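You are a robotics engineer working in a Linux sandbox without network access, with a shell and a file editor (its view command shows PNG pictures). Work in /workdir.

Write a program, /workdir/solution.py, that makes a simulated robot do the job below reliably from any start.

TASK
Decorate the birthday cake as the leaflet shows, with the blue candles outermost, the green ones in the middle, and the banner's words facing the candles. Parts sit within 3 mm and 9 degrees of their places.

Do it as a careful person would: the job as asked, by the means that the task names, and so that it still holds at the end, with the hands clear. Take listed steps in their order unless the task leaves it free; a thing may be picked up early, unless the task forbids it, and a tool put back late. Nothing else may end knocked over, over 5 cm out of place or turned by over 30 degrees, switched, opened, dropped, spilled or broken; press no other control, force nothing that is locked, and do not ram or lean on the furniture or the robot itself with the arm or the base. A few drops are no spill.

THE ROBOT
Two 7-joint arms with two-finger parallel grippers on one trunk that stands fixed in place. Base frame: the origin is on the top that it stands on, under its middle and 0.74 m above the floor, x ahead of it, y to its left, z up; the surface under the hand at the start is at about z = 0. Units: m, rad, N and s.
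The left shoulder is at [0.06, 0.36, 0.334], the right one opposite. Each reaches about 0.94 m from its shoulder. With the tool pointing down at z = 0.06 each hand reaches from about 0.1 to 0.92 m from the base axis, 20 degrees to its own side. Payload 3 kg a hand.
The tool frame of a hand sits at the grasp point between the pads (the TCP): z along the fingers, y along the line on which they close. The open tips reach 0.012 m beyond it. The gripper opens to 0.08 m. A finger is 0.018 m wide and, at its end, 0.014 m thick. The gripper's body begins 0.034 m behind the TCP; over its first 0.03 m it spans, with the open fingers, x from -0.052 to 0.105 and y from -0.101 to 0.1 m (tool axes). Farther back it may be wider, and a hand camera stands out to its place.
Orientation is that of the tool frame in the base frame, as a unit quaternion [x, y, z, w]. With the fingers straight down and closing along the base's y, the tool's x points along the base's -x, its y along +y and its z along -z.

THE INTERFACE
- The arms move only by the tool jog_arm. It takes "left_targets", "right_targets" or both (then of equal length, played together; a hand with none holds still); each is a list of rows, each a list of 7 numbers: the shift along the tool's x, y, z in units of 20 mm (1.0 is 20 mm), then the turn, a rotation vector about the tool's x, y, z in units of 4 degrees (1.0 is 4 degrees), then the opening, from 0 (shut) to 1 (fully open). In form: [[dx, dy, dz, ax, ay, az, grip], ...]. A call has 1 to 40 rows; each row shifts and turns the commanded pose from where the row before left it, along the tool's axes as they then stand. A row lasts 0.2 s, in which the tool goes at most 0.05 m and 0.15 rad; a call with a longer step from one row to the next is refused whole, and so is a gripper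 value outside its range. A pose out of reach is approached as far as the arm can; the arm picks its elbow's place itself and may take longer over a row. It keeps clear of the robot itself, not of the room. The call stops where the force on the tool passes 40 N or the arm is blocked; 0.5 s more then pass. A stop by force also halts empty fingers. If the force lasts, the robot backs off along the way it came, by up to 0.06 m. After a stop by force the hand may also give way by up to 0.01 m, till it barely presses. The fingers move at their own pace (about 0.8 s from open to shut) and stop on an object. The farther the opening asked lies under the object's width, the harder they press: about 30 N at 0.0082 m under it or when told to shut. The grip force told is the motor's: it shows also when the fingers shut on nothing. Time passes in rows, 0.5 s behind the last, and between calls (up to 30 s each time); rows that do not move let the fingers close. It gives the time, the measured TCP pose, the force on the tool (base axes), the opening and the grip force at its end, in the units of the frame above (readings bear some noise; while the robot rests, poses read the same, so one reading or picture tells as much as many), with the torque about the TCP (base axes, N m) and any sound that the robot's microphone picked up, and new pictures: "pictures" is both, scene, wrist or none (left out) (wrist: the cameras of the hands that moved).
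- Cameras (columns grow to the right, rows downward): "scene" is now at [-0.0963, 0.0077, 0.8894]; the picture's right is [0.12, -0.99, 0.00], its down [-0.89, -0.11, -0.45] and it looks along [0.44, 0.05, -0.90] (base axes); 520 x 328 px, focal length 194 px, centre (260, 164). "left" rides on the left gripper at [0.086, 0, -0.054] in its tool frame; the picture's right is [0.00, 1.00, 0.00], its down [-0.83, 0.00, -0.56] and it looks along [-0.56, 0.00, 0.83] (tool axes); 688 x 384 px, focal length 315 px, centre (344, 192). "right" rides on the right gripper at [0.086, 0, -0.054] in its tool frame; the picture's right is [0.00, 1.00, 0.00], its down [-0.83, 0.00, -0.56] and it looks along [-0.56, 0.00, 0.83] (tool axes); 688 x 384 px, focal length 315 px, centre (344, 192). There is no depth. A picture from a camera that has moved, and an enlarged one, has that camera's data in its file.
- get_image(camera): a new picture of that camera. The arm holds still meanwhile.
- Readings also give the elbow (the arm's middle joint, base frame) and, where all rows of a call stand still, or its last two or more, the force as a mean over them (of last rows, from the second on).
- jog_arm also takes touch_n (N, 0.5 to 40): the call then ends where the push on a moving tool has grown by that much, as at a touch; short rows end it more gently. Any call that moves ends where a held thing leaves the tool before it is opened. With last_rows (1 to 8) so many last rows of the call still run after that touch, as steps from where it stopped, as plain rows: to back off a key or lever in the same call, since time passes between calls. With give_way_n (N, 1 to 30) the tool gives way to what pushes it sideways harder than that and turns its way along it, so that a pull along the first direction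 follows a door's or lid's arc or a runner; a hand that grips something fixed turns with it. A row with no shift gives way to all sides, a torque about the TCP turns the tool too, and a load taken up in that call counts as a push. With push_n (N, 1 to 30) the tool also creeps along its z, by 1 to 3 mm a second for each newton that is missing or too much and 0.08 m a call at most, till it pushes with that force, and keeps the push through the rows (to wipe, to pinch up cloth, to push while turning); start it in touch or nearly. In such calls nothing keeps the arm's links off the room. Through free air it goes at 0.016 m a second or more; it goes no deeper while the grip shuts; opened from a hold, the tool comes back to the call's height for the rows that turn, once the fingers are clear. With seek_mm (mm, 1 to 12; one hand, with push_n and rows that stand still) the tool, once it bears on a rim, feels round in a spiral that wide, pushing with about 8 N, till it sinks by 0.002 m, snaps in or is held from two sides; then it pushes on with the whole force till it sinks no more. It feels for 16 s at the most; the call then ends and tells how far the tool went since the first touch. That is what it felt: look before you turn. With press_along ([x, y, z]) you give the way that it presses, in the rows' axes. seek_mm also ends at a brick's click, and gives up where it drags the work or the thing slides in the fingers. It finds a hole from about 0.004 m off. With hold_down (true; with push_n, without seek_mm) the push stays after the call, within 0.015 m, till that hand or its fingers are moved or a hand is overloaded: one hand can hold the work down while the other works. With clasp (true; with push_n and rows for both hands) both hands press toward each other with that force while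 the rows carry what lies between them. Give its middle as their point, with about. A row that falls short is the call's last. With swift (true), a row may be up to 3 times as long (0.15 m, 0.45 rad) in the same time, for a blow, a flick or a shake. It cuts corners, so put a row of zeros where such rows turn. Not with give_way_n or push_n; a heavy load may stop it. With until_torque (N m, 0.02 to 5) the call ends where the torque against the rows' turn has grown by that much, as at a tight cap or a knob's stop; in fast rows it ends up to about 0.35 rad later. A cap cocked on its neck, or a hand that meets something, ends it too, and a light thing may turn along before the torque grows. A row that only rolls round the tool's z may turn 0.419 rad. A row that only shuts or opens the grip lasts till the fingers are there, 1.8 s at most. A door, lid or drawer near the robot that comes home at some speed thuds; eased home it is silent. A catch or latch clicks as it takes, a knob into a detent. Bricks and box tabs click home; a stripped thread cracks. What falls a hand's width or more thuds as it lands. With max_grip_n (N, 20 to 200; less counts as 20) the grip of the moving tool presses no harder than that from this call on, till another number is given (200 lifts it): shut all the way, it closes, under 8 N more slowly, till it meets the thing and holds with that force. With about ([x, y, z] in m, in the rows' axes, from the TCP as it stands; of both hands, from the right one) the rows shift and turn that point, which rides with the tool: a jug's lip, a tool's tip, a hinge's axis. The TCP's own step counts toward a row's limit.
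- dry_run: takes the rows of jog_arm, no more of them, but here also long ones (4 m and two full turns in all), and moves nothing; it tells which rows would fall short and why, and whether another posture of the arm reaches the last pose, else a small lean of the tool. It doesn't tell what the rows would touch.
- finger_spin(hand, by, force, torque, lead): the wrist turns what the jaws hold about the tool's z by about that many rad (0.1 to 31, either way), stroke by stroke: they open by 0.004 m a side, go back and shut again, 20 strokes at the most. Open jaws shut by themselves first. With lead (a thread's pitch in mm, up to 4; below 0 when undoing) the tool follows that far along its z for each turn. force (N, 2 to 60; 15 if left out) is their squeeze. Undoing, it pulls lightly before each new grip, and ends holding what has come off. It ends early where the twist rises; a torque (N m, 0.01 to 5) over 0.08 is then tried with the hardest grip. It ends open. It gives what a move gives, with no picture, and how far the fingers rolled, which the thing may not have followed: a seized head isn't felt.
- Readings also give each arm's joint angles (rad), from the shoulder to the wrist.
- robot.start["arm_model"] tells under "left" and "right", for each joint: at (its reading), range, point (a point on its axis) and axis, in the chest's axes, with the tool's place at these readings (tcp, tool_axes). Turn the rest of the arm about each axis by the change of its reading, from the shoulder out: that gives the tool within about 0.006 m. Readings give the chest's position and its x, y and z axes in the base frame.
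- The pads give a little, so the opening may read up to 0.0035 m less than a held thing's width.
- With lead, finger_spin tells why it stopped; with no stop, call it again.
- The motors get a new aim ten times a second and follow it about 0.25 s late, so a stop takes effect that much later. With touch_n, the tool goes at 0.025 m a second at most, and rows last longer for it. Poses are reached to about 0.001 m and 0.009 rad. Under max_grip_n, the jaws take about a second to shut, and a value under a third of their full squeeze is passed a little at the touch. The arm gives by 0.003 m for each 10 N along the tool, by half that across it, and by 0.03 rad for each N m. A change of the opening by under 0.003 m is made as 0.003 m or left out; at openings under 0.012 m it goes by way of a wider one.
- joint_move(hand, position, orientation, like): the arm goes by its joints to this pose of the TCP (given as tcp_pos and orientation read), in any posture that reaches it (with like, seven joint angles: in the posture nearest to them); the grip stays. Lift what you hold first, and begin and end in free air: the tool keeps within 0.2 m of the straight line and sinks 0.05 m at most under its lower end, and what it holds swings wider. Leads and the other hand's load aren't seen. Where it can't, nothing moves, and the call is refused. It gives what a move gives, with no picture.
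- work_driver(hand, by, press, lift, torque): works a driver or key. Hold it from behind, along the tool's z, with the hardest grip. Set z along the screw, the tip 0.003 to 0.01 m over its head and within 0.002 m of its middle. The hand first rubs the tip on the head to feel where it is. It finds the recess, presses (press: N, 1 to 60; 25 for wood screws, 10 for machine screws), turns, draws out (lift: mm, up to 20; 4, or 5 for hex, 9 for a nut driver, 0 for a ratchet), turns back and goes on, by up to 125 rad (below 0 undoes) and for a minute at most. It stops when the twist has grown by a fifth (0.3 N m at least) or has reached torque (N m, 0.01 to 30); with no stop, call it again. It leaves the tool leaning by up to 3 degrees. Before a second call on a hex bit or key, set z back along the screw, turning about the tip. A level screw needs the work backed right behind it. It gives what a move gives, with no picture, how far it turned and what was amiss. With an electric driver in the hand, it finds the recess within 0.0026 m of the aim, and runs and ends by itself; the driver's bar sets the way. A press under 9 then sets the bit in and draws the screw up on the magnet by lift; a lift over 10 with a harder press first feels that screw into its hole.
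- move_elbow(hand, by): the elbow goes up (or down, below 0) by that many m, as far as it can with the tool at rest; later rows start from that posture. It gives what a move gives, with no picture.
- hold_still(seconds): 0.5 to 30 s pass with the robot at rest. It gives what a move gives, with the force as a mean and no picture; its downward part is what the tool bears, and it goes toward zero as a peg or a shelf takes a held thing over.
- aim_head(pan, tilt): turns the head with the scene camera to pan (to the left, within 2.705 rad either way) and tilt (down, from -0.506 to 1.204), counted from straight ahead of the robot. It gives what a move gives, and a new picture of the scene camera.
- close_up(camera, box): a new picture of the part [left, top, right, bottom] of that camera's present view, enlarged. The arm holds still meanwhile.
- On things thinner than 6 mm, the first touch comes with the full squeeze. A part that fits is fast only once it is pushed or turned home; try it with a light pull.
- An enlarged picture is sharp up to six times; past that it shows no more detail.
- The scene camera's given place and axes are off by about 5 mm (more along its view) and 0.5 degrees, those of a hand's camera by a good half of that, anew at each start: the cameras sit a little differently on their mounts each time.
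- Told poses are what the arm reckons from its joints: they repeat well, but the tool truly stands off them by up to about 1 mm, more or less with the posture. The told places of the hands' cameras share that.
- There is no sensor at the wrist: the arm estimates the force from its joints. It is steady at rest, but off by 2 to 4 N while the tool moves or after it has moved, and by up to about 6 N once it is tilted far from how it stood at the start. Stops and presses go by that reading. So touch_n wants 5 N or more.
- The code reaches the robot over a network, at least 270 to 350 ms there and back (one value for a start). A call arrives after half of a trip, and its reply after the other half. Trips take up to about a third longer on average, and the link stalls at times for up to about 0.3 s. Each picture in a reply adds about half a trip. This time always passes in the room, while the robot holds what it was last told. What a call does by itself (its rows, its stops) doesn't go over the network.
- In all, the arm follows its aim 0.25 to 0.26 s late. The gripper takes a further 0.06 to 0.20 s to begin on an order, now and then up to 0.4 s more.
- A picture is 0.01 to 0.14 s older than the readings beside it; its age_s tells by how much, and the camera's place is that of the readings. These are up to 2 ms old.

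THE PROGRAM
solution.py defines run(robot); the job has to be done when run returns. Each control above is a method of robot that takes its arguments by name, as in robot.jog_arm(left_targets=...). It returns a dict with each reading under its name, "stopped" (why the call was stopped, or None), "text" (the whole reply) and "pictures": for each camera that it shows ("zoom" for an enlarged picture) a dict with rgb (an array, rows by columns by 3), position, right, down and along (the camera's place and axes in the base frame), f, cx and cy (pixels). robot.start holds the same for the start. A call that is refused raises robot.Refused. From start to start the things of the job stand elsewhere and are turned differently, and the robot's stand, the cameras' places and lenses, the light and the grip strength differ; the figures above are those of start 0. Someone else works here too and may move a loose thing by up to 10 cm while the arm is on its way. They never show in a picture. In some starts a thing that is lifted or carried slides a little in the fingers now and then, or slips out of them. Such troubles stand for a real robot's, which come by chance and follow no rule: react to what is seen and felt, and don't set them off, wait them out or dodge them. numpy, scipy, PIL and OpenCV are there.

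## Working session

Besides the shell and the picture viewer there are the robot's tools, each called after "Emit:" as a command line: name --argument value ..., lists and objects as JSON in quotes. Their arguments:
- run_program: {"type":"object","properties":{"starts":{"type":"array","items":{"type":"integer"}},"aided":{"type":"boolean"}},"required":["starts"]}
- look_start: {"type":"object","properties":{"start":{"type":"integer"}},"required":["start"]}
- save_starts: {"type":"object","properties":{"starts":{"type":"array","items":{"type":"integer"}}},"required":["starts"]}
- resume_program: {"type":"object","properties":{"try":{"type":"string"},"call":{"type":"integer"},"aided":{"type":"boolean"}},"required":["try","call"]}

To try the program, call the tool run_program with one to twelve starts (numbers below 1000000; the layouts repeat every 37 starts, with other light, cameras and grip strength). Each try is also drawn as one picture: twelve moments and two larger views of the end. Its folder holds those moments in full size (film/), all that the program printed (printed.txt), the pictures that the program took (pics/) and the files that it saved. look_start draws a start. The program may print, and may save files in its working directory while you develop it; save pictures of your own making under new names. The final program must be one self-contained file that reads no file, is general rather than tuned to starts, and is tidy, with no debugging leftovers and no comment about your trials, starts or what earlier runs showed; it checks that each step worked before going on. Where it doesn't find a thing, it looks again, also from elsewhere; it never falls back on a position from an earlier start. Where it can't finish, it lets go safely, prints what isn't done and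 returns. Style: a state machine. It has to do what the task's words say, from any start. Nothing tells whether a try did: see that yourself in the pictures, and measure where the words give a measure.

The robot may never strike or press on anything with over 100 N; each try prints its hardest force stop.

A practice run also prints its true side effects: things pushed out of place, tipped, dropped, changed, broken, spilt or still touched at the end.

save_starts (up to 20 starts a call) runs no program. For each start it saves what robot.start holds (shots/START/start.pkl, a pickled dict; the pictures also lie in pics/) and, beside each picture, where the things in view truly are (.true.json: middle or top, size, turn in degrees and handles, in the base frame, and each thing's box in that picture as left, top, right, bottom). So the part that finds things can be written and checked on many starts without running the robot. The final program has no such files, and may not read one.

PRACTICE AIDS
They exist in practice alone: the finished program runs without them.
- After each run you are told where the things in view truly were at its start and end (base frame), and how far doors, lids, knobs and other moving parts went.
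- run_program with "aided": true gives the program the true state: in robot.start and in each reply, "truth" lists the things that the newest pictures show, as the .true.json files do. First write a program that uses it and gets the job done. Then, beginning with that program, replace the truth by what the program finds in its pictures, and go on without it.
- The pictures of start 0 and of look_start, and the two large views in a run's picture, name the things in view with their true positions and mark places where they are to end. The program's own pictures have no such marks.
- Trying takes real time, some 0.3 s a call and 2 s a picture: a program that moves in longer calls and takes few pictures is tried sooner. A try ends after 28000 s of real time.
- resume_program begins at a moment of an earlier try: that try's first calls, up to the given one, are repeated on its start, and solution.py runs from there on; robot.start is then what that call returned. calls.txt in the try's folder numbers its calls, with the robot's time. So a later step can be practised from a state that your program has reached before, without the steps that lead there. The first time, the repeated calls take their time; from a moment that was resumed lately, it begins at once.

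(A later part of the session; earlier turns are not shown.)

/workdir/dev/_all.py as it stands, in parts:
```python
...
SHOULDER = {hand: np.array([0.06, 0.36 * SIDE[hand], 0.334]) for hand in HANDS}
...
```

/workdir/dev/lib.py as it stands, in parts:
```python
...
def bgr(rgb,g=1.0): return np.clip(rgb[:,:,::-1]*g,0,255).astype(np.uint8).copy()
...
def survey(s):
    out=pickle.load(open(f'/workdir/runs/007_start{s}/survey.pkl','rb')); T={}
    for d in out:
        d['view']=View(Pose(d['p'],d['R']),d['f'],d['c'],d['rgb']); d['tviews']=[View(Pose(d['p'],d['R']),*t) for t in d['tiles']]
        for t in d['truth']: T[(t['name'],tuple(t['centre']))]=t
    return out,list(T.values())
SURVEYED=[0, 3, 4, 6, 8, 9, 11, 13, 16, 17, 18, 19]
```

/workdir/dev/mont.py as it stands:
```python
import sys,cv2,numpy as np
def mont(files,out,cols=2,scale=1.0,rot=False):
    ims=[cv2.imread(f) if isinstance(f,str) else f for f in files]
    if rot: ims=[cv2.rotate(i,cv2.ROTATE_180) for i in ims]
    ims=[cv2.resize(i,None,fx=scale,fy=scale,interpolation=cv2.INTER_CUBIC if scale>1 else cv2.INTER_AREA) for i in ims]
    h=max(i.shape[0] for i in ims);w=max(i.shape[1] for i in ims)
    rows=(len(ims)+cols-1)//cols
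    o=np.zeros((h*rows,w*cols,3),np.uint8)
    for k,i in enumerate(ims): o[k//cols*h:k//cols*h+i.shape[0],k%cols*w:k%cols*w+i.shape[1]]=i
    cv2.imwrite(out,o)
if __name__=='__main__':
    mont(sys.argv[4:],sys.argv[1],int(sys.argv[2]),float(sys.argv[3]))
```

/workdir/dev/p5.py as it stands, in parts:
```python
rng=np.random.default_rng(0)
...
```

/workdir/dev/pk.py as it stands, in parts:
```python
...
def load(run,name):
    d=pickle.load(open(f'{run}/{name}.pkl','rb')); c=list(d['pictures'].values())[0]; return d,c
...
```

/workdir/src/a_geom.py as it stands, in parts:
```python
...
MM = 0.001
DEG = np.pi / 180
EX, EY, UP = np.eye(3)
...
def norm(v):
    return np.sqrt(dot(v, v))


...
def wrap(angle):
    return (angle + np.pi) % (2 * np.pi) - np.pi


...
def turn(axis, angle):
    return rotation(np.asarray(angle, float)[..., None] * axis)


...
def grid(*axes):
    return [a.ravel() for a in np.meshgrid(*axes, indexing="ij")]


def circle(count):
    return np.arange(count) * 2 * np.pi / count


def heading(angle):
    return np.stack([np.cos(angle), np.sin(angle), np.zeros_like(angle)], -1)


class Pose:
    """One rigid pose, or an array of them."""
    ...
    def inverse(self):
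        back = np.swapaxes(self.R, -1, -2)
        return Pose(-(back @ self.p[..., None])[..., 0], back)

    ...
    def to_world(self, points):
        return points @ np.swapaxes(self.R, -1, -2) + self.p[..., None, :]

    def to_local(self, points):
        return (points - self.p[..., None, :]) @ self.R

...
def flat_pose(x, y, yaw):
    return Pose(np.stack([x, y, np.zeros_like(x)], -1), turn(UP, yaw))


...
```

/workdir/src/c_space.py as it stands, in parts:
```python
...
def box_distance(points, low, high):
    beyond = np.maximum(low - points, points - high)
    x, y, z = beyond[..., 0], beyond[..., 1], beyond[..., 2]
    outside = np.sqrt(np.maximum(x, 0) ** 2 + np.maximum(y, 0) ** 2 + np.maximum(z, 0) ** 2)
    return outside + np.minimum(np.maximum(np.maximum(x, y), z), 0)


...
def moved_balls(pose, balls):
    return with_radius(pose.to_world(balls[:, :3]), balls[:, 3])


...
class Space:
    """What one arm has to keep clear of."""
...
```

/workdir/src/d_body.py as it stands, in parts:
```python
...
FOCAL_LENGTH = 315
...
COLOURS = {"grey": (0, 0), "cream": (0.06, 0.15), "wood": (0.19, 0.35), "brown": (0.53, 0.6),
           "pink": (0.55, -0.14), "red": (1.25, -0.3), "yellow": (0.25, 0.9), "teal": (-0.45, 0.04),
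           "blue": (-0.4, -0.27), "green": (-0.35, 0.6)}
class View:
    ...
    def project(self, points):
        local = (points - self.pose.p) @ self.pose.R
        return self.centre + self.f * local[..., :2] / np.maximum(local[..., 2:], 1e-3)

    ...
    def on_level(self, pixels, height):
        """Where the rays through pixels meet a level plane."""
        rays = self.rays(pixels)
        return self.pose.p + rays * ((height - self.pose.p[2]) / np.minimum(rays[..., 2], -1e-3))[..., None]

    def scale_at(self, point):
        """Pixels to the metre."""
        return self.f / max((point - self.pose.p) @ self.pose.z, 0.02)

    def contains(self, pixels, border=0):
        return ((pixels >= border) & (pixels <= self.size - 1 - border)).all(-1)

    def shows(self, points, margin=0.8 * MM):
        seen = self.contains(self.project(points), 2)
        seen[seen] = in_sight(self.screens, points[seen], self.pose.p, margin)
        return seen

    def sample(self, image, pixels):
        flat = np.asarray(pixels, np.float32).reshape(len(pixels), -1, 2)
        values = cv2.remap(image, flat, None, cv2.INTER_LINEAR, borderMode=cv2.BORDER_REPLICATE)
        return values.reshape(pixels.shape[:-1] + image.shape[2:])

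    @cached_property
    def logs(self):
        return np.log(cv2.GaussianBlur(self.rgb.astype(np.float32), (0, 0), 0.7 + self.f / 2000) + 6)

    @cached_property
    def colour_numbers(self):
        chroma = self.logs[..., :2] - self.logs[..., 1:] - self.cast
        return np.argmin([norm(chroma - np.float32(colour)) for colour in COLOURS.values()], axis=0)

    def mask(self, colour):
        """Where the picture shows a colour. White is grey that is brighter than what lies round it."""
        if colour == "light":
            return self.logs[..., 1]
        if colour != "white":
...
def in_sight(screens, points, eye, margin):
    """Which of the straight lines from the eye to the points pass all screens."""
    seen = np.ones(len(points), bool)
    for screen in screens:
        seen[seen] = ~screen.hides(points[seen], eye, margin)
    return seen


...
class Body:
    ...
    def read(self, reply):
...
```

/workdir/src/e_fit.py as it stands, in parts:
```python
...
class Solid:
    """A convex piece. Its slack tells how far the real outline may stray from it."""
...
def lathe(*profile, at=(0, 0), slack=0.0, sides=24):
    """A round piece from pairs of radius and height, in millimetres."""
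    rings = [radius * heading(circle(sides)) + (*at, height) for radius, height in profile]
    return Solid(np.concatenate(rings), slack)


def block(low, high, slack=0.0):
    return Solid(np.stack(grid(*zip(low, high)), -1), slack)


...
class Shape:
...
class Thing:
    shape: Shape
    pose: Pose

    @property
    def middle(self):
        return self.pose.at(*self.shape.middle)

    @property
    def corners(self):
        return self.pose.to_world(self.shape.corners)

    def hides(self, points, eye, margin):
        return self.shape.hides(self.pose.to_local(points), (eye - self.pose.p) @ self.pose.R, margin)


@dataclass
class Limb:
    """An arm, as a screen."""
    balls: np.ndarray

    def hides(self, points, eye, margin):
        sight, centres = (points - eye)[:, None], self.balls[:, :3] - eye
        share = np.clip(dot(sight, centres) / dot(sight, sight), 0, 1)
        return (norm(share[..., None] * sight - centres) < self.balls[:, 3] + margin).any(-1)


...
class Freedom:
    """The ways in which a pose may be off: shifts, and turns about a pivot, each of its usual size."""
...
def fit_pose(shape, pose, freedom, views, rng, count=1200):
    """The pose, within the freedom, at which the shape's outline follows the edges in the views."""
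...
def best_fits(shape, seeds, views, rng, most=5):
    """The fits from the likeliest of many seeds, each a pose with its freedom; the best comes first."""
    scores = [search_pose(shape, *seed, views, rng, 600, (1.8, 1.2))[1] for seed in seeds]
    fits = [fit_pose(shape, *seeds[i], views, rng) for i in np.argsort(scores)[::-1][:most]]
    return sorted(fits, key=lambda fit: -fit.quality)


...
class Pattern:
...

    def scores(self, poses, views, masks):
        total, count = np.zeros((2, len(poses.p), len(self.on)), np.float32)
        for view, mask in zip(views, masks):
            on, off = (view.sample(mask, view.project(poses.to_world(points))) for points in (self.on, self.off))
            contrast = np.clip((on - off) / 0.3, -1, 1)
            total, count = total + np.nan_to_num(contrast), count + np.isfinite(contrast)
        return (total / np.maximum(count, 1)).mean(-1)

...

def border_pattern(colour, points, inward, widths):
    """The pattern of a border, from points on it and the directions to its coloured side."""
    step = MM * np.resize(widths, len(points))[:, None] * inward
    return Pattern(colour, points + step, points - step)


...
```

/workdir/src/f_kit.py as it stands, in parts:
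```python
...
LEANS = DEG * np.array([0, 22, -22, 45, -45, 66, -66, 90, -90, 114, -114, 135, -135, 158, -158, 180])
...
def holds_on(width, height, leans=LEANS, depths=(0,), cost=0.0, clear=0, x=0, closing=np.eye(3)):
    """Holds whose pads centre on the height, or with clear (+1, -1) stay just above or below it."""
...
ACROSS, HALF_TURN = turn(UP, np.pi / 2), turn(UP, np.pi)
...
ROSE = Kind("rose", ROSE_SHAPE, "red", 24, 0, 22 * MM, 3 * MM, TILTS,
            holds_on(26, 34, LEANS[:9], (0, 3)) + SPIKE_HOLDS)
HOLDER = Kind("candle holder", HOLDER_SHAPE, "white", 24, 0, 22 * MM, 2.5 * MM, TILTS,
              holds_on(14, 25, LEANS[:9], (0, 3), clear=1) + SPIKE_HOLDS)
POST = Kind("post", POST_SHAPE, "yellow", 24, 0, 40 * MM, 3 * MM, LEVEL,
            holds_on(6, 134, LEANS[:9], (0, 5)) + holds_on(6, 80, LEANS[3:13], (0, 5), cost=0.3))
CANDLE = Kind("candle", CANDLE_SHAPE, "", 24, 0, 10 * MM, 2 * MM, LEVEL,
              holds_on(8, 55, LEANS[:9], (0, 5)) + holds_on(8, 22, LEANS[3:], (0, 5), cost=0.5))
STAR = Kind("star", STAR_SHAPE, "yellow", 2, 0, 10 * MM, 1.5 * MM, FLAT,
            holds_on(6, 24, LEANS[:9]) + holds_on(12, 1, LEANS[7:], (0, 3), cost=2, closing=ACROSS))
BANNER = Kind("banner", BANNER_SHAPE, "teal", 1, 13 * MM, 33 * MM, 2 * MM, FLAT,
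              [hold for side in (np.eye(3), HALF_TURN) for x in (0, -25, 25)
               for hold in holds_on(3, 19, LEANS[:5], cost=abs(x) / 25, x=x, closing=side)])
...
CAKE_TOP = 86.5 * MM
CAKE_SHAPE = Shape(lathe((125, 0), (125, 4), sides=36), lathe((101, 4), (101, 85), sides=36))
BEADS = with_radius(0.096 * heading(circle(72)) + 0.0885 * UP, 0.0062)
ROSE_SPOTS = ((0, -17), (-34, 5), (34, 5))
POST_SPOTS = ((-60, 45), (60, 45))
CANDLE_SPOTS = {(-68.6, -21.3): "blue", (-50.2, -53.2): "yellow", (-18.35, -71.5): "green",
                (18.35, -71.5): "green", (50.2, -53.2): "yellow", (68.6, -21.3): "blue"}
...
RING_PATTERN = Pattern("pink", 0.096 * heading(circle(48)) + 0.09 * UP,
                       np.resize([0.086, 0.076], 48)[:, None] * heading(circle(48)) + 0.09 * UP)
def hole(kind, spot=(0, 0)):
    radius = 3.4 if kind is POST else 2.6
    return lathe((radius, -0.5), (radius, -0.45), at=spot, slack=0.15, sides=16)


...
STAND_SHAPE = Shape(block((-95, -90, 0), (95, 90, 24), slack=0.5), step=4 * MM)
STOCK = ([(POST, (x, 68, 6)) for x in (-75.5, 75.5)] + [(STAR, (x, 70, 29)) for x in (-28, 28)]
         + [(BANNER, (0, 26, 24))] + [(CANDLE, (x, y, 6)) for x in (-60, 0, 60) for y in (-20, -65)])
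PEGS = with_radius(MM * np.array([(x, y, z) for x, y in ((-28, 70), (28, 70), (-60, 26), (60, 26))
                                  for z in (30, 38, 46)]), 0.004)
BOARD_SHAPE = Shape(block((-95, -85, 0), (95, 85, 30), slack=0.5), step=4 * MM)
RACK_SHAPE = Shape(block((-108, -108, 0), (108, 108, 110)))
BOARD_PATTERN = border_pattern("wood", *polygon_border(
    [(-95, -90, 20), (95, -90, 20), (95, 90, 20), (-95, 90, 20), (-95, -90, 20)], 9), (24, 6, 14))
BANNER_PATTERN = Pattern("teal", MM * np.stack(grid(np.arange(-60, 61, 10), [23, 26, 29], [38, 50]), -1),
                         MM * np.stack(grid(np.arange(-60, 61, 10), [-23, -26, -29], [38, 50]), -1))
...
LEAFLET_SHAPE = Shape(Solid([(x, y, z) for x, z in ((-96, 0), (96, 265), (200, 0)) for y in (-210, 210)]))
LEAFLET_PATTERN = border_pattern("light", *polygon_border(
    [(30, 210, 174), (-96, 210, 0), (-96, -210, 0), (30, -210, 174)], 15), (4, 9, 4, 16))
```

```bash
cd /workdir; sed -i 's/^class Limb:/class Balls:/; s/    """An arm, as a screen."""/    """A chain of balls, as a screen."""/' src/e_fit.py
python - <<'E'
p='/workdir/src/e_fit.py'; s=open(p).read()
s=s.replace('''    @cached_property
    def balls(self):''','''    @cached_property
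    def centroid(self):
        return np.average([s.middle for s in self.solids], axis=0, weights=[s.hull.volume for s in self.solids])

    @cached_property
    def balls(self):''')
open(p,'w').write(s)
p='/workdir/src/f_kit.py'; s=open(p).read()
s=s.replace("lathe((101, 4), (101, 85), sides=36))","lathe((101, 4), (101, 83), sides=36))")
s=s.replace("holds_on(12, 1, LEANS[7:], (0, 3), cost=2, closing=ACROSS)","holds_on(12, -3, LEANS[7:9], (0, 4), cost=2, closing=ACROSS)")
s+='''ARM_BASE_SHAPE = Shape(lathe((80, 0), (80, 60), (62, 150)), block((-160, -98, 0), (25, 98, 25)),
                       block((-160, -80, 0), (0, 80, 140)))
'''
open(p,'w').write(s)
E
cat > src/g_table.py <<'E'


# ---------------------------------------------------------------- what is known of the table

BACK_WALL = 0.735
MAST = (-0.1, 0.0, 0.07, 1.0)
ARM_BASES = [Thing(ARM_BASE_SHAPE, Pose(shoulder * (1, 1, 0))) for shoulder in SHOULDER.values()]


@dataclass(eq=False)
class Part(Thing):
    kind: Kind
    colour: str
    base: Thing = None  # the stand or the cake that it stands in
    views: list = field(default_factory=list)  # of it, as it lies loose
    failures: int = 0


@dataclass(eq=False)
class Seat:
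    """A place on the cake, in a hole or on other seats' parts."""
    kind: Kind
    step: int
    spot: tuple
    colour: str
    on: tuple = ()
    part: Part = None
    failures: int = 0

    def __str__(self):
        return f"the {self.colour} {self.kind.name} at {self.spot} mm"


def leaflet_seats():
    roses = [Seat(ROSE, 1, spot, ROSE.colour) for spot in ROSE_SPOTS]
    posts = [Seat(POST, 2, spot, POST.colour) for spot in POST_SPOTS]
    banner = Seat(BANNER, 3, (0, POST_SPOTS[0][1]), BANNER.colour, tuple(posts))
    stars = [Seat(STAR, 4, post.spot, STAR.colour, (post,)) for post in posts]
    holders = [Seat(HOLDER, 5, spot, HOLDER.colour) for spot in CANDLE_SPOTS]
    candles = [Seat(CANDLE, 6, holder.spot, CANDLE_SPOTS[holder.spot], (holder,)) for holder in holders]
    return [*roses, *posts, banner, *stars, *holders, *candles]


def places(xs, ys, step, yaws=(0.0,)):
    return np.stack(grid(np.arange(*xs, step), np.arange(*ys, step), np.asarray(yaws)), -1)


def flat_freedom(thing, shift, spin):
    return Freedom(thing.pose.p, [shift * EX, shift * EY, 0.5 * MM * UP], [spin * UP])


def part_freedom(kind, pose, shift, rise, tilt, spin=None, pivot=None):
    """Shifts over the table and upward, tilts of the axis and, unless the part is round, turns about it."""
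    turns = [tilt * pose.x, tilt * pose.y] + ([] if kind.is_round else [(spin or tilt) * pose.z])
    pivot = pose.at(*kind.shape.centroid) if pivot is None else pivot
    return Freedom(pivot, [shift * EX, shift * EY, rise * UP], turns)


def clusters(points, area, least_area):
    """The middles of the thickest heaps of points, each of which stands for an area."""
    while len(points):
        some = points[::len(points) // 300 + 1]
        near = norm(some[:, None] - points) < 0.014
        heap = points[near[near.sum(1).argmax()]]
        if len(heap) * area < least_area:
            return
        yield heap.mean(0)
        points = points[norm(points - heap.mean(0)) > 0.022]


class Table:
    def __init__(self, rng):
        self.rng = rng
        self.cake = self.stand = None
        self.boards, self.leaflets, self.clutter, self.parts = [], [], [], []
        self.seats = leaflet_seats()

    @property
    def blocks(self):
        return [thing for thing in (self.stand, *self.boards, *self.clutter) if thing]

    @property
    def right_wall(self):
        return min(self.stand.pose.p[1] - 0.25, -0.52) if self.stand else -0.52

    def space(self, without=()):
        space = Space(np.array([-0.5, self.right_wall, 0]), np.array([BACK_WALL, 1.3, 1.4]), [MAST])
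        for base in ARM_BASES:
            space.drums.append((*base.pose.p[:2], 0.08, 0.2))
            space.boxes.append((base.pose, np.array([-0.16, -0.098, 0]), np.array([0.025, 0.098, 0.025])))
        if not (self.cake and self.stand and self.leaflets):
            space.boxes += [(Pose(), np.array([x, -2, 0]), np.array([1, 2, top])) for x, top in ((0.4, 0.28), (0.1, 0.2))]
            return space
        space.drums += [(*self.cake.pose.p[:2], 0.101, CAKE_TOP), (*self.cake.pose.p[:2], 0.127, 0.006),
                        (*self.cake.pose.p[:2], 0.109, 0.017)]
        space.boxes += [(thing.pose, thing.shape.corners.min(0), thing.shape.corners.max(0)) for thing in self.blocks]
        for leaflet in self.leaflets:
            slope = leaflet.pose @ Pose(-0.096 * EX, turn(EY, 36 * DEG))
            space.boxes.append((slope, np.array([-0.008, -0.217, -0.006]), np.array([0.25, 0.217, 0.335])))
        space.balls = np.concatenate([moved_balls(self.cake.pose, BEADS), moved_balls(self.stand.pose, PEGS)] + [
            moved_balls(part.pose, part.shape.balls) for part in self.parts if part not in without])
        return space

    def screens(self, without=()):
        things = [self.cake, *self.blocks, *self.leaflets, *ARM_BASES, *self.parts]
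        beads = [Balls(moved_balls(self.cake.pose, BEADS))] if self.cake else []
        return [thing for thing in things if thing and thing not in without] + beads

    def ground(self, points):
        """The height of what a part would lie on."""
        height = np.where(norm(points[..., :2] - self.cake.pose.p[:2]) < 0.098, CAKE_TOP, 0.0)
        for board in (self.stand, *self.boards):
            size = board.shape.corners.max(0)
            height = np.where((np.abs(board.pose.to_local(points)[..., :2]) < size[:2]).all(-1), size[2], height)
        return height

    def on_table(self, points):
        return (box_distance(points, np.array([0.0, self.right_wall, -1]), np.array([BACK_WALL - 0.005, 1.0, 1])) < 0)

    def shift(self, thing, pose):
        """Notes a new pose of the cake or the stand; what stands in it goes along."""
        motion = pose @ thing.pose.inverse()
        for moved in [thing] + [part for part in self.parts if part.base is thing]:
            moved.pose = motion @ moved.pose

    # ------------------------------------------------------------ the large things

    def find_cake(self, views):
        (pose, score), = RING_PATTERN.matches(views, places((0.12, 0.65), (-0.7, 0.7), 0.007), self.rng,
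                                              spread=(0.004, 0.004, 0))
        return pose.p if score > 0.4 else None

    def fit_cake(self, centre, views):
        """Finds how the cake is turned, from its open holes and from the parts that stand in the others."""
        solids = []
        for seat in self.seats:
            if seat.part:
                pose = self.cake.pose.inverse() @ seat.part.pose
                solids += [Solid(pose.to_world(s.corners) / MM, 0.5) for s in seat.part.shape.solids]
            elif not seat.on:
                solids.append(Solid(hole(seat.kind, seat.spot).corners / MM + CAKE_TOP / MM * UP, 0.3))
        freedom = Freedom(centre, [2.5 * MM * EX, 2.5 * MM * EY], [5 * DEG * UP])
        seeds = [(Pose(centre, turn(UP, yaw)), freedom) for yaw in circle(30)]
        fit = best_fits(Shape(*solids), seeds, views, self.rng, 4)[0]
        if fit.quality < 0.5:
            return False
        if self.cake:
            self.shift(self.cake, fit.pose)
        self.cake = self.cake or Thing(CAKE_SHAPE, fit.pose)
        return True

    def find_boards(self, views):
        """Tells the wooden boards apart: the stand has the banner on it, a bare one is low, others may be high."""
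        found = BOARD_PATTERN.matches(views, places((0.12, 0.65), (-0.8, 1.05), 0.016, DEG * np.arange(0, 90, 10)),
                                      self.rng, 3)
        turned = [pose @ Pose(R=turn(UP, circle(4))) for pose, score in found if score > 0.35]
        banners = np.array([BANNER_PATTERN.scores(poses, views) for poses in turned]).reshape(-1, 4)
        if not self.stand and banners.max(initial=0) > 0.06:
            board, quarter = np.unravel_index(banners.argmax(), banners.shape)
            self.stand = Thing(STAND_SHAPE, turned[board][quarter])
            self.refit_board(self.stand, views)
            self.parts += [Part(kind.shape, self.stand.pose @ Pose(MM * np.array(at)), kind, kind.colour, self.stand)
                           for kind, at in STOCK]
        for poses in turned:
            if all(norm(poses.p[0] - known.pose.p) > 0.12 for known in self.blocks):
                self.boards.append(self.other_board(poses, views))

    def other_board(self, poses, views):
        top = poses[0].to_world(places((-0.07, 0.071), (-0.07, 0.071), 0.005) + 0.03 * UP)
        wood = [view.sample(view.mask("wood"), view.project(top[view.shows(top)])) for view in views]
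        if np.concatenate(wood).mean() < 0.93:
            return Thing(RACK_SHAPE, poses[0])
        seeds = [(poses[i], flat_freedom(Thing(BOARD_SHAPE, poses[i]), 3 * MM, 2 * DEG)) for i in (0, 1)]
        return Thing(BOARD_SHAPE, best_fits(BOARD_SHAPE, seeds, views, self.rng)[0].pose)

    def refit_board(self, board, views):
        fit = fit_pose(board.shape, board.pose, flat_freedom(board, 3 * MM, 2 * DEG), views, self.rng)
        if fit.quality > 0.45 and sum(fit.seen) > 150:
            self.shift(board, Pose(fit.pose.p * (1, 1, 0), fit.pose.R))
        return fit.quality > 0.45

    def find_leaflets(self, views):
        found = LEAFLET_PATTERN.matches(views, places((0.5, 0.75), (-0.5, 1.25), 0.008, DEG * np.arange(-12, 13, 3)),
                                        self.rng, 2, (0.005, 0.005, 0.02), apart=0.43)
        self.leaflets = [Thing(LEAFLET_SHAPE, pose) for pose, score in found if score > 0.25]

    def find_clutter(self, views):
        """Flat things of other kits, known by their brown colour."""
        for view in views:
            pixels = np.argwhere(cv2.morphologyEx(view.mask("brown"), cv2.MORPH_OPEN, np.ones((2, 2))))[:, ::-1]
            points = view.on_level(pixels, 0.01)
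            points = points[self.on_table(points) & in_sight(self.screens(), points, view.pose.p, 0.006)]
            cells = np.zeros((200, 400), np.uint8)
            cells[tuple((points[:, :2] / 0.005 + (0, 200)).astype(int).clip(0, (199, 399)).T)] = 1
            count, labels = cv2.connectedComponents(cv2.dilate(cells, np.ones((5, 5))))
            for label in range(1, count):
                spots = (np.argwhere(cells & (labels == label)) + (0.5, -199.5)) * 0.005
                (x, y), size, yaw = cv2.minAreaRect(np.float32(spots))
                if len(spots) > 40:
                    half = np.array(size) / 2 / MM + 6
                    self.clutter.append(Thing(Shape(block((*-half, 0), (*half, 35))), flat_pose(x, y, yaw * DEG)))

    def read_candle_colours(self, view):
        for part in self.parts:
            if part.kind is CANDLE and part.base is self.stand:
                pixels = view.project(part.pose.to_world(places((-0.002, 0.003), (-0.002, 0.003), 0.002)[:, None]
                                                         + np.arange(0.03, 0.066, 0.002)[:, None] * UP))
                shares = {c: view.sample(view.mask(c), pixels).mean() for c in set(CANDLE_SPOTS.values())}
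                if max(shares.values()) > 0.1:
                    part.colour = max(shares, key=shares.get)

    # ------------------------------------------------------------ loose parts

    def stray_spots(self, view, colour):
        """Where the view shows the colour on the table with no known thing to account for it."""
        step = int(view.f / FOCAL_LENGTH + 0.3)
        pixels = step * np.argwhere(view.mask(colour)[::step, ::step])[:, ::-1]
        screens = view.screens + self.screens()
        for level in (0.0, *{board.shape.corners[:, 2].max() for board in (self.stand, *self.boards)}, CAKE_TOP):
            points = view.on_level(pixels, level + 0.008)
            points = points[(self.ground(points) == level) & self.on_table(points)]
            points = points[in_sight(screens, points, view.pose.p, 0.0035)]
            if len(points) and level < 0.1:
                area = (step / view.scale_at(points.mean(0))) ** 2
                yield from clusters(points, area, 60 * MM * MM)

    def fit_loose(self, kind, spot, views):
        """Tries all ways in which a part can lie at a spot that the first view showed."""
        level, seeds = self.ground(spot[None])[0], []
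        for rest in kind.rests:
            height = level - ((kind.shape.corners - kind.shape.centroid) @ rest.T)[:, 2].min()
            centre = views[0].on_level(views[0].project(spot), height)
            for axes in turn(UP, circle(12)) @ rest:
                pose = Pose(centre - axes @ kind.shape.centroid, axes)
                freedom = part_freedom(kind, pose, 0.15 * kind.shape.radius, 0.8 * MM, 9 * DEG)
                seeds.append((pose, freedom))
        return best_fits(kind.shape, seeds, views, self.rng, 8)
E
python - <<'E'
p='/workdir/src/e_fit.py'; s=open(p).read()
a=s.index("    def scores(self, poses, views, masks):"); b=s.index("def border_pattern")
s=s[:a]+'''    def scores(self, poses, views):
        total, count = np.zeros((2, len(poses.p), len(self.on)), np.float32)
        points = poses.to_world(np.concatenate([self.on, self.off]))
        for view in views:
            pixels = view.project(points)
            on, off = np.split(np.where(view.contains(pixels), view.sample(view.mask(self.colour), pixels), np.nan), 2, 1)
            contrast = np.clip((on - off) / 0.3, -1, 1)
            total, count = total + np.nan_to_num(contrast), count + np.isfinite(contrast)
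        return (total / np.maximum(count, 1)).mean(-1)

    def matches(self, views, places, rng, most=1, spread=(0.008, 0.008, 0.08), apart=0.15):
        """The best poses near the places (rows of x, y and yaw), each with its score of at most 1."""
        scores = np.concatenate([self.scores(flat_pose(*rows.T), views)
                                 for rows in np.array_split(places, len(places) // 4000 + 1)])
        found = []
        for _ in range(most):
            best = places[scores.argmax()]
            scores[norm(places[:, :2] - best[:2]) < apart] = -1
            for size in (1, 0.6, 0.35, 0.2):
                trials = best + size * np.array(spread) * rng.normal(size=(300, 3))
                results = self.scores(flat_pose(*trials.T), views)
                best = trials[np.argsort(-results)[:6]].mean(0)
            found.append((flat_pose(*best), results.max()))
        return found


'''+s[b:]
open(p,'w').write(s)
p='/workdir/src/d_body.py'; s=open(p).read()
s=s.replace('''    def sample(self, image, pixels):
''','''    def sample(self, image, pixels):
        if not len(pixels):
            return np.zeros(0)
''')
s=s.replace('''    @cached_property
    def colour_numbers(self):
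        chroma = self.logs[..., :2] - self.logs[..., 1:] - self.cast
        return np.argmin([norm(chroma - np.float32(colour)) for colour in COLOURS.values()], axis=0)
''','''    @property
    def chroma(self):
        return self.logs[..., :2] - self.logs[..., 1:]

    @cached_property
    def colour_numbers(self):
        chroma = self.chroma - self.cast
        return np.uint8(np.argmin([norm(chroma - np.float32(colour)) for colour in COLOURS.values()], axis=0))
''')
open(p,'w').write(s)
E
cat > dev/t_s3.py <<'E'
exec(open('/workdir/dev/lib.py').read())
ims=[]
def poly(im,v,th,col):
    for s in th.shape.solids:
        px=v.project(th.pose.to_world(s.corners))
        if np.abs(px).max()<5000: cv2.polylines(im,[cv2.convexHull(np.int32(px*8))],True,col,1,cv2.LINE_AA,3)
tabs={}
for s in SURVEYED:
    out,T=survey(s); views=[d['view'] for d in out]
    for d in out:
        v=d['view']; v.cast=np.median(v.chroma,axis=(0,1))
        for t in d['tviews']: t.cast=v.cast
    t0=time.time(); tb=Table(np.random.default_rng(0))
    c=tb.find_cake(views); t1=time.time()
    ok=tb.fit_cake(c,[max(out[2]['tviews']+[out[1]['view']],key=lambda v:v.contains(v.project(c+.086*UP+.08*heading(circle(12)))).sum()+v.f/1000)]); t2=time.time()
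    tb.find_boards(views); t3=time.time(); tb.find_leaflets(views); t4=time.time(); tb.find_clutter(views)
    tr={}
    for f in glob.glob(f'shots/{s}/pics/*.true.json'):
        d=json.load(open(f))
        for t in (d if isinstance(d,list) else d['things']): tr[t['name']]=t
    def e(th,n,dy=0):
        if n not in tr or not th: return None
        return ((th.pose.p[:2]-tr[n]['centre'][:2])/MM).round(1).tolist(),round(float(wrap(th.pose.yaw-(tr[n]['yaw']+dy)*DEG)/DEG),1)
    print(s,'cake',e(tb.cake,'birthday cake'),'stand',e(tb.stand,'candle stand'),'leaf',e(tb.leaflets[0],'cake leaflet',90),len(tb.leaflets),['rack' if b.shape is RACK_SHAPE else 'bare' for b in tb.boards],len(tb.clutter),np.diff([t0,t1,t2,t3,t4]).round(1))
    tb.read_candle_colours(views[1]); print('   ',[p.colour[:1] for p in tb.parts if p.kind is CANDLE])
    v=views[0]; im=bgr(v.rgb,1.3)
    for th in tb.screens()[:-1]: poly(im,v,th,(0,255,0))
    for col,c in (('red',(255,255,0)),('white',(0,0,255))):
        for sp in tb.stray_spots(v,col): cv2.circle(im,np.int32(v.project(sp)).tolist(),11,c,1)
    ims.append(im)
mont(ims,'v/a.png',3,0.8)
E
python dev/t_s3.py
```

```text
0 cake ([3.4, 0.7], -0.1) stand ([-0.3, 0.9], 0.2) leaf ([0.2, -3.4], 0.1) 2 ['bare', 'rack'] 2 [0.8 0.9 1.4 1.8]
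    ['g', 'y', 'b', '', '', 'g']
3 cake ([-3.1, 0.1], 0.2) stand ([-0.8, -0.5], -0.5) leaf ([-1.8, 2.8], 1.5) 2 ['bare', 'rack'] 2 [0.8 0.9 1.4 1.8]
    ['g', 'y', 'b', '', 'y', 'g']
4 cake ([-0.1, 4.0], 0.3) stand ([1.0, 0.6], -0.2) leaf ([-0.5, -2.9], 0.1) 2 ['bare', 'rack'] 3 [0.7 0.9 1.4 1.9]
    ['g', '', '', 'b', 'y', 'g']
6 cake ([1.6, -1.3], 0.3) stand None leaf None 2 ['bare', 'rack'] 5 [0.7 0.8 1.3 1.7]
    ['g', 'y', '', 'b', 'y', 'g']
8 cake ([4.7, 2.2], 0.1) stand ([1.2, 1.9], -0.6) leaf ([1.6, -1.9], 0.1) 2 ['bare', 'rack'] 1 [0.8 0.9 1.4 1.8]
    ['g', 'y', '', 'b', 'y', 'g']
9 cake ([4.4, -1.3], 0.1) stand ([1.3, -1.1], 0.2) leaf ([1.6, -2.0], 0.0) 2 ['bare', 'rack'] 2 [0.7 0.8 1.3 1.7]
    ['g', 'y', 'b', '', '', 'g']
11 cake ([3.1, -2.5], -0.4) stand ([1.1, -1.5], -0.6) leaf ([3.7, 5.1], 0.0) 2 ['bare', 'rack'] 2 [0.7 0.8 1.2 1.6]
    ['g', 'y', 'b', '', 'y', 'g']
13 cake ([2.8, 0.8], 0.5) stand ([1.1, 2.1], 0.0) leaf ([1.6, 8.8], 1.8) 2 ['bare', 'rack'] 2 [0.7 0.8 1.3 1.6]
    ['g', 'y', '', 'b', 'y', 'g']
16 cake None stand None leaf None 2 ['bare', 'rack'] 2 [0.7 0.8 1.2 1.7]
    ['g', 'y', 'b', '', '', 'g']
17 cake ([-4.5, 2.1], 0.1) stand ([0.7, 1.4], 0.5) leaf ([1.0, -0.5], 0.3) 2 ['bare', 'rack'] 2 [0.7 0.8 1.3 1.7]
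    ['g', 'y', 'b', 'b', '', 'g']
18 cake ([3.6, -0.4], -0.4) stand ([-1.2, 0.1], 0.3) leaf ([-0.0, 3.2], 1.4) 2 ['bare', 'rack'] 4 [0.7 0.9 1.3 1.8]
    ['g', '', '', 'b', '', 'g']
19 cake ([-2.3, -4.4], -0.4) stand None leaf None 2 ['bare', 'rack'] 2 [0.7 0.8 1.4 1.7]
    ['g', 'y', 'b', '', '', 'g']
```

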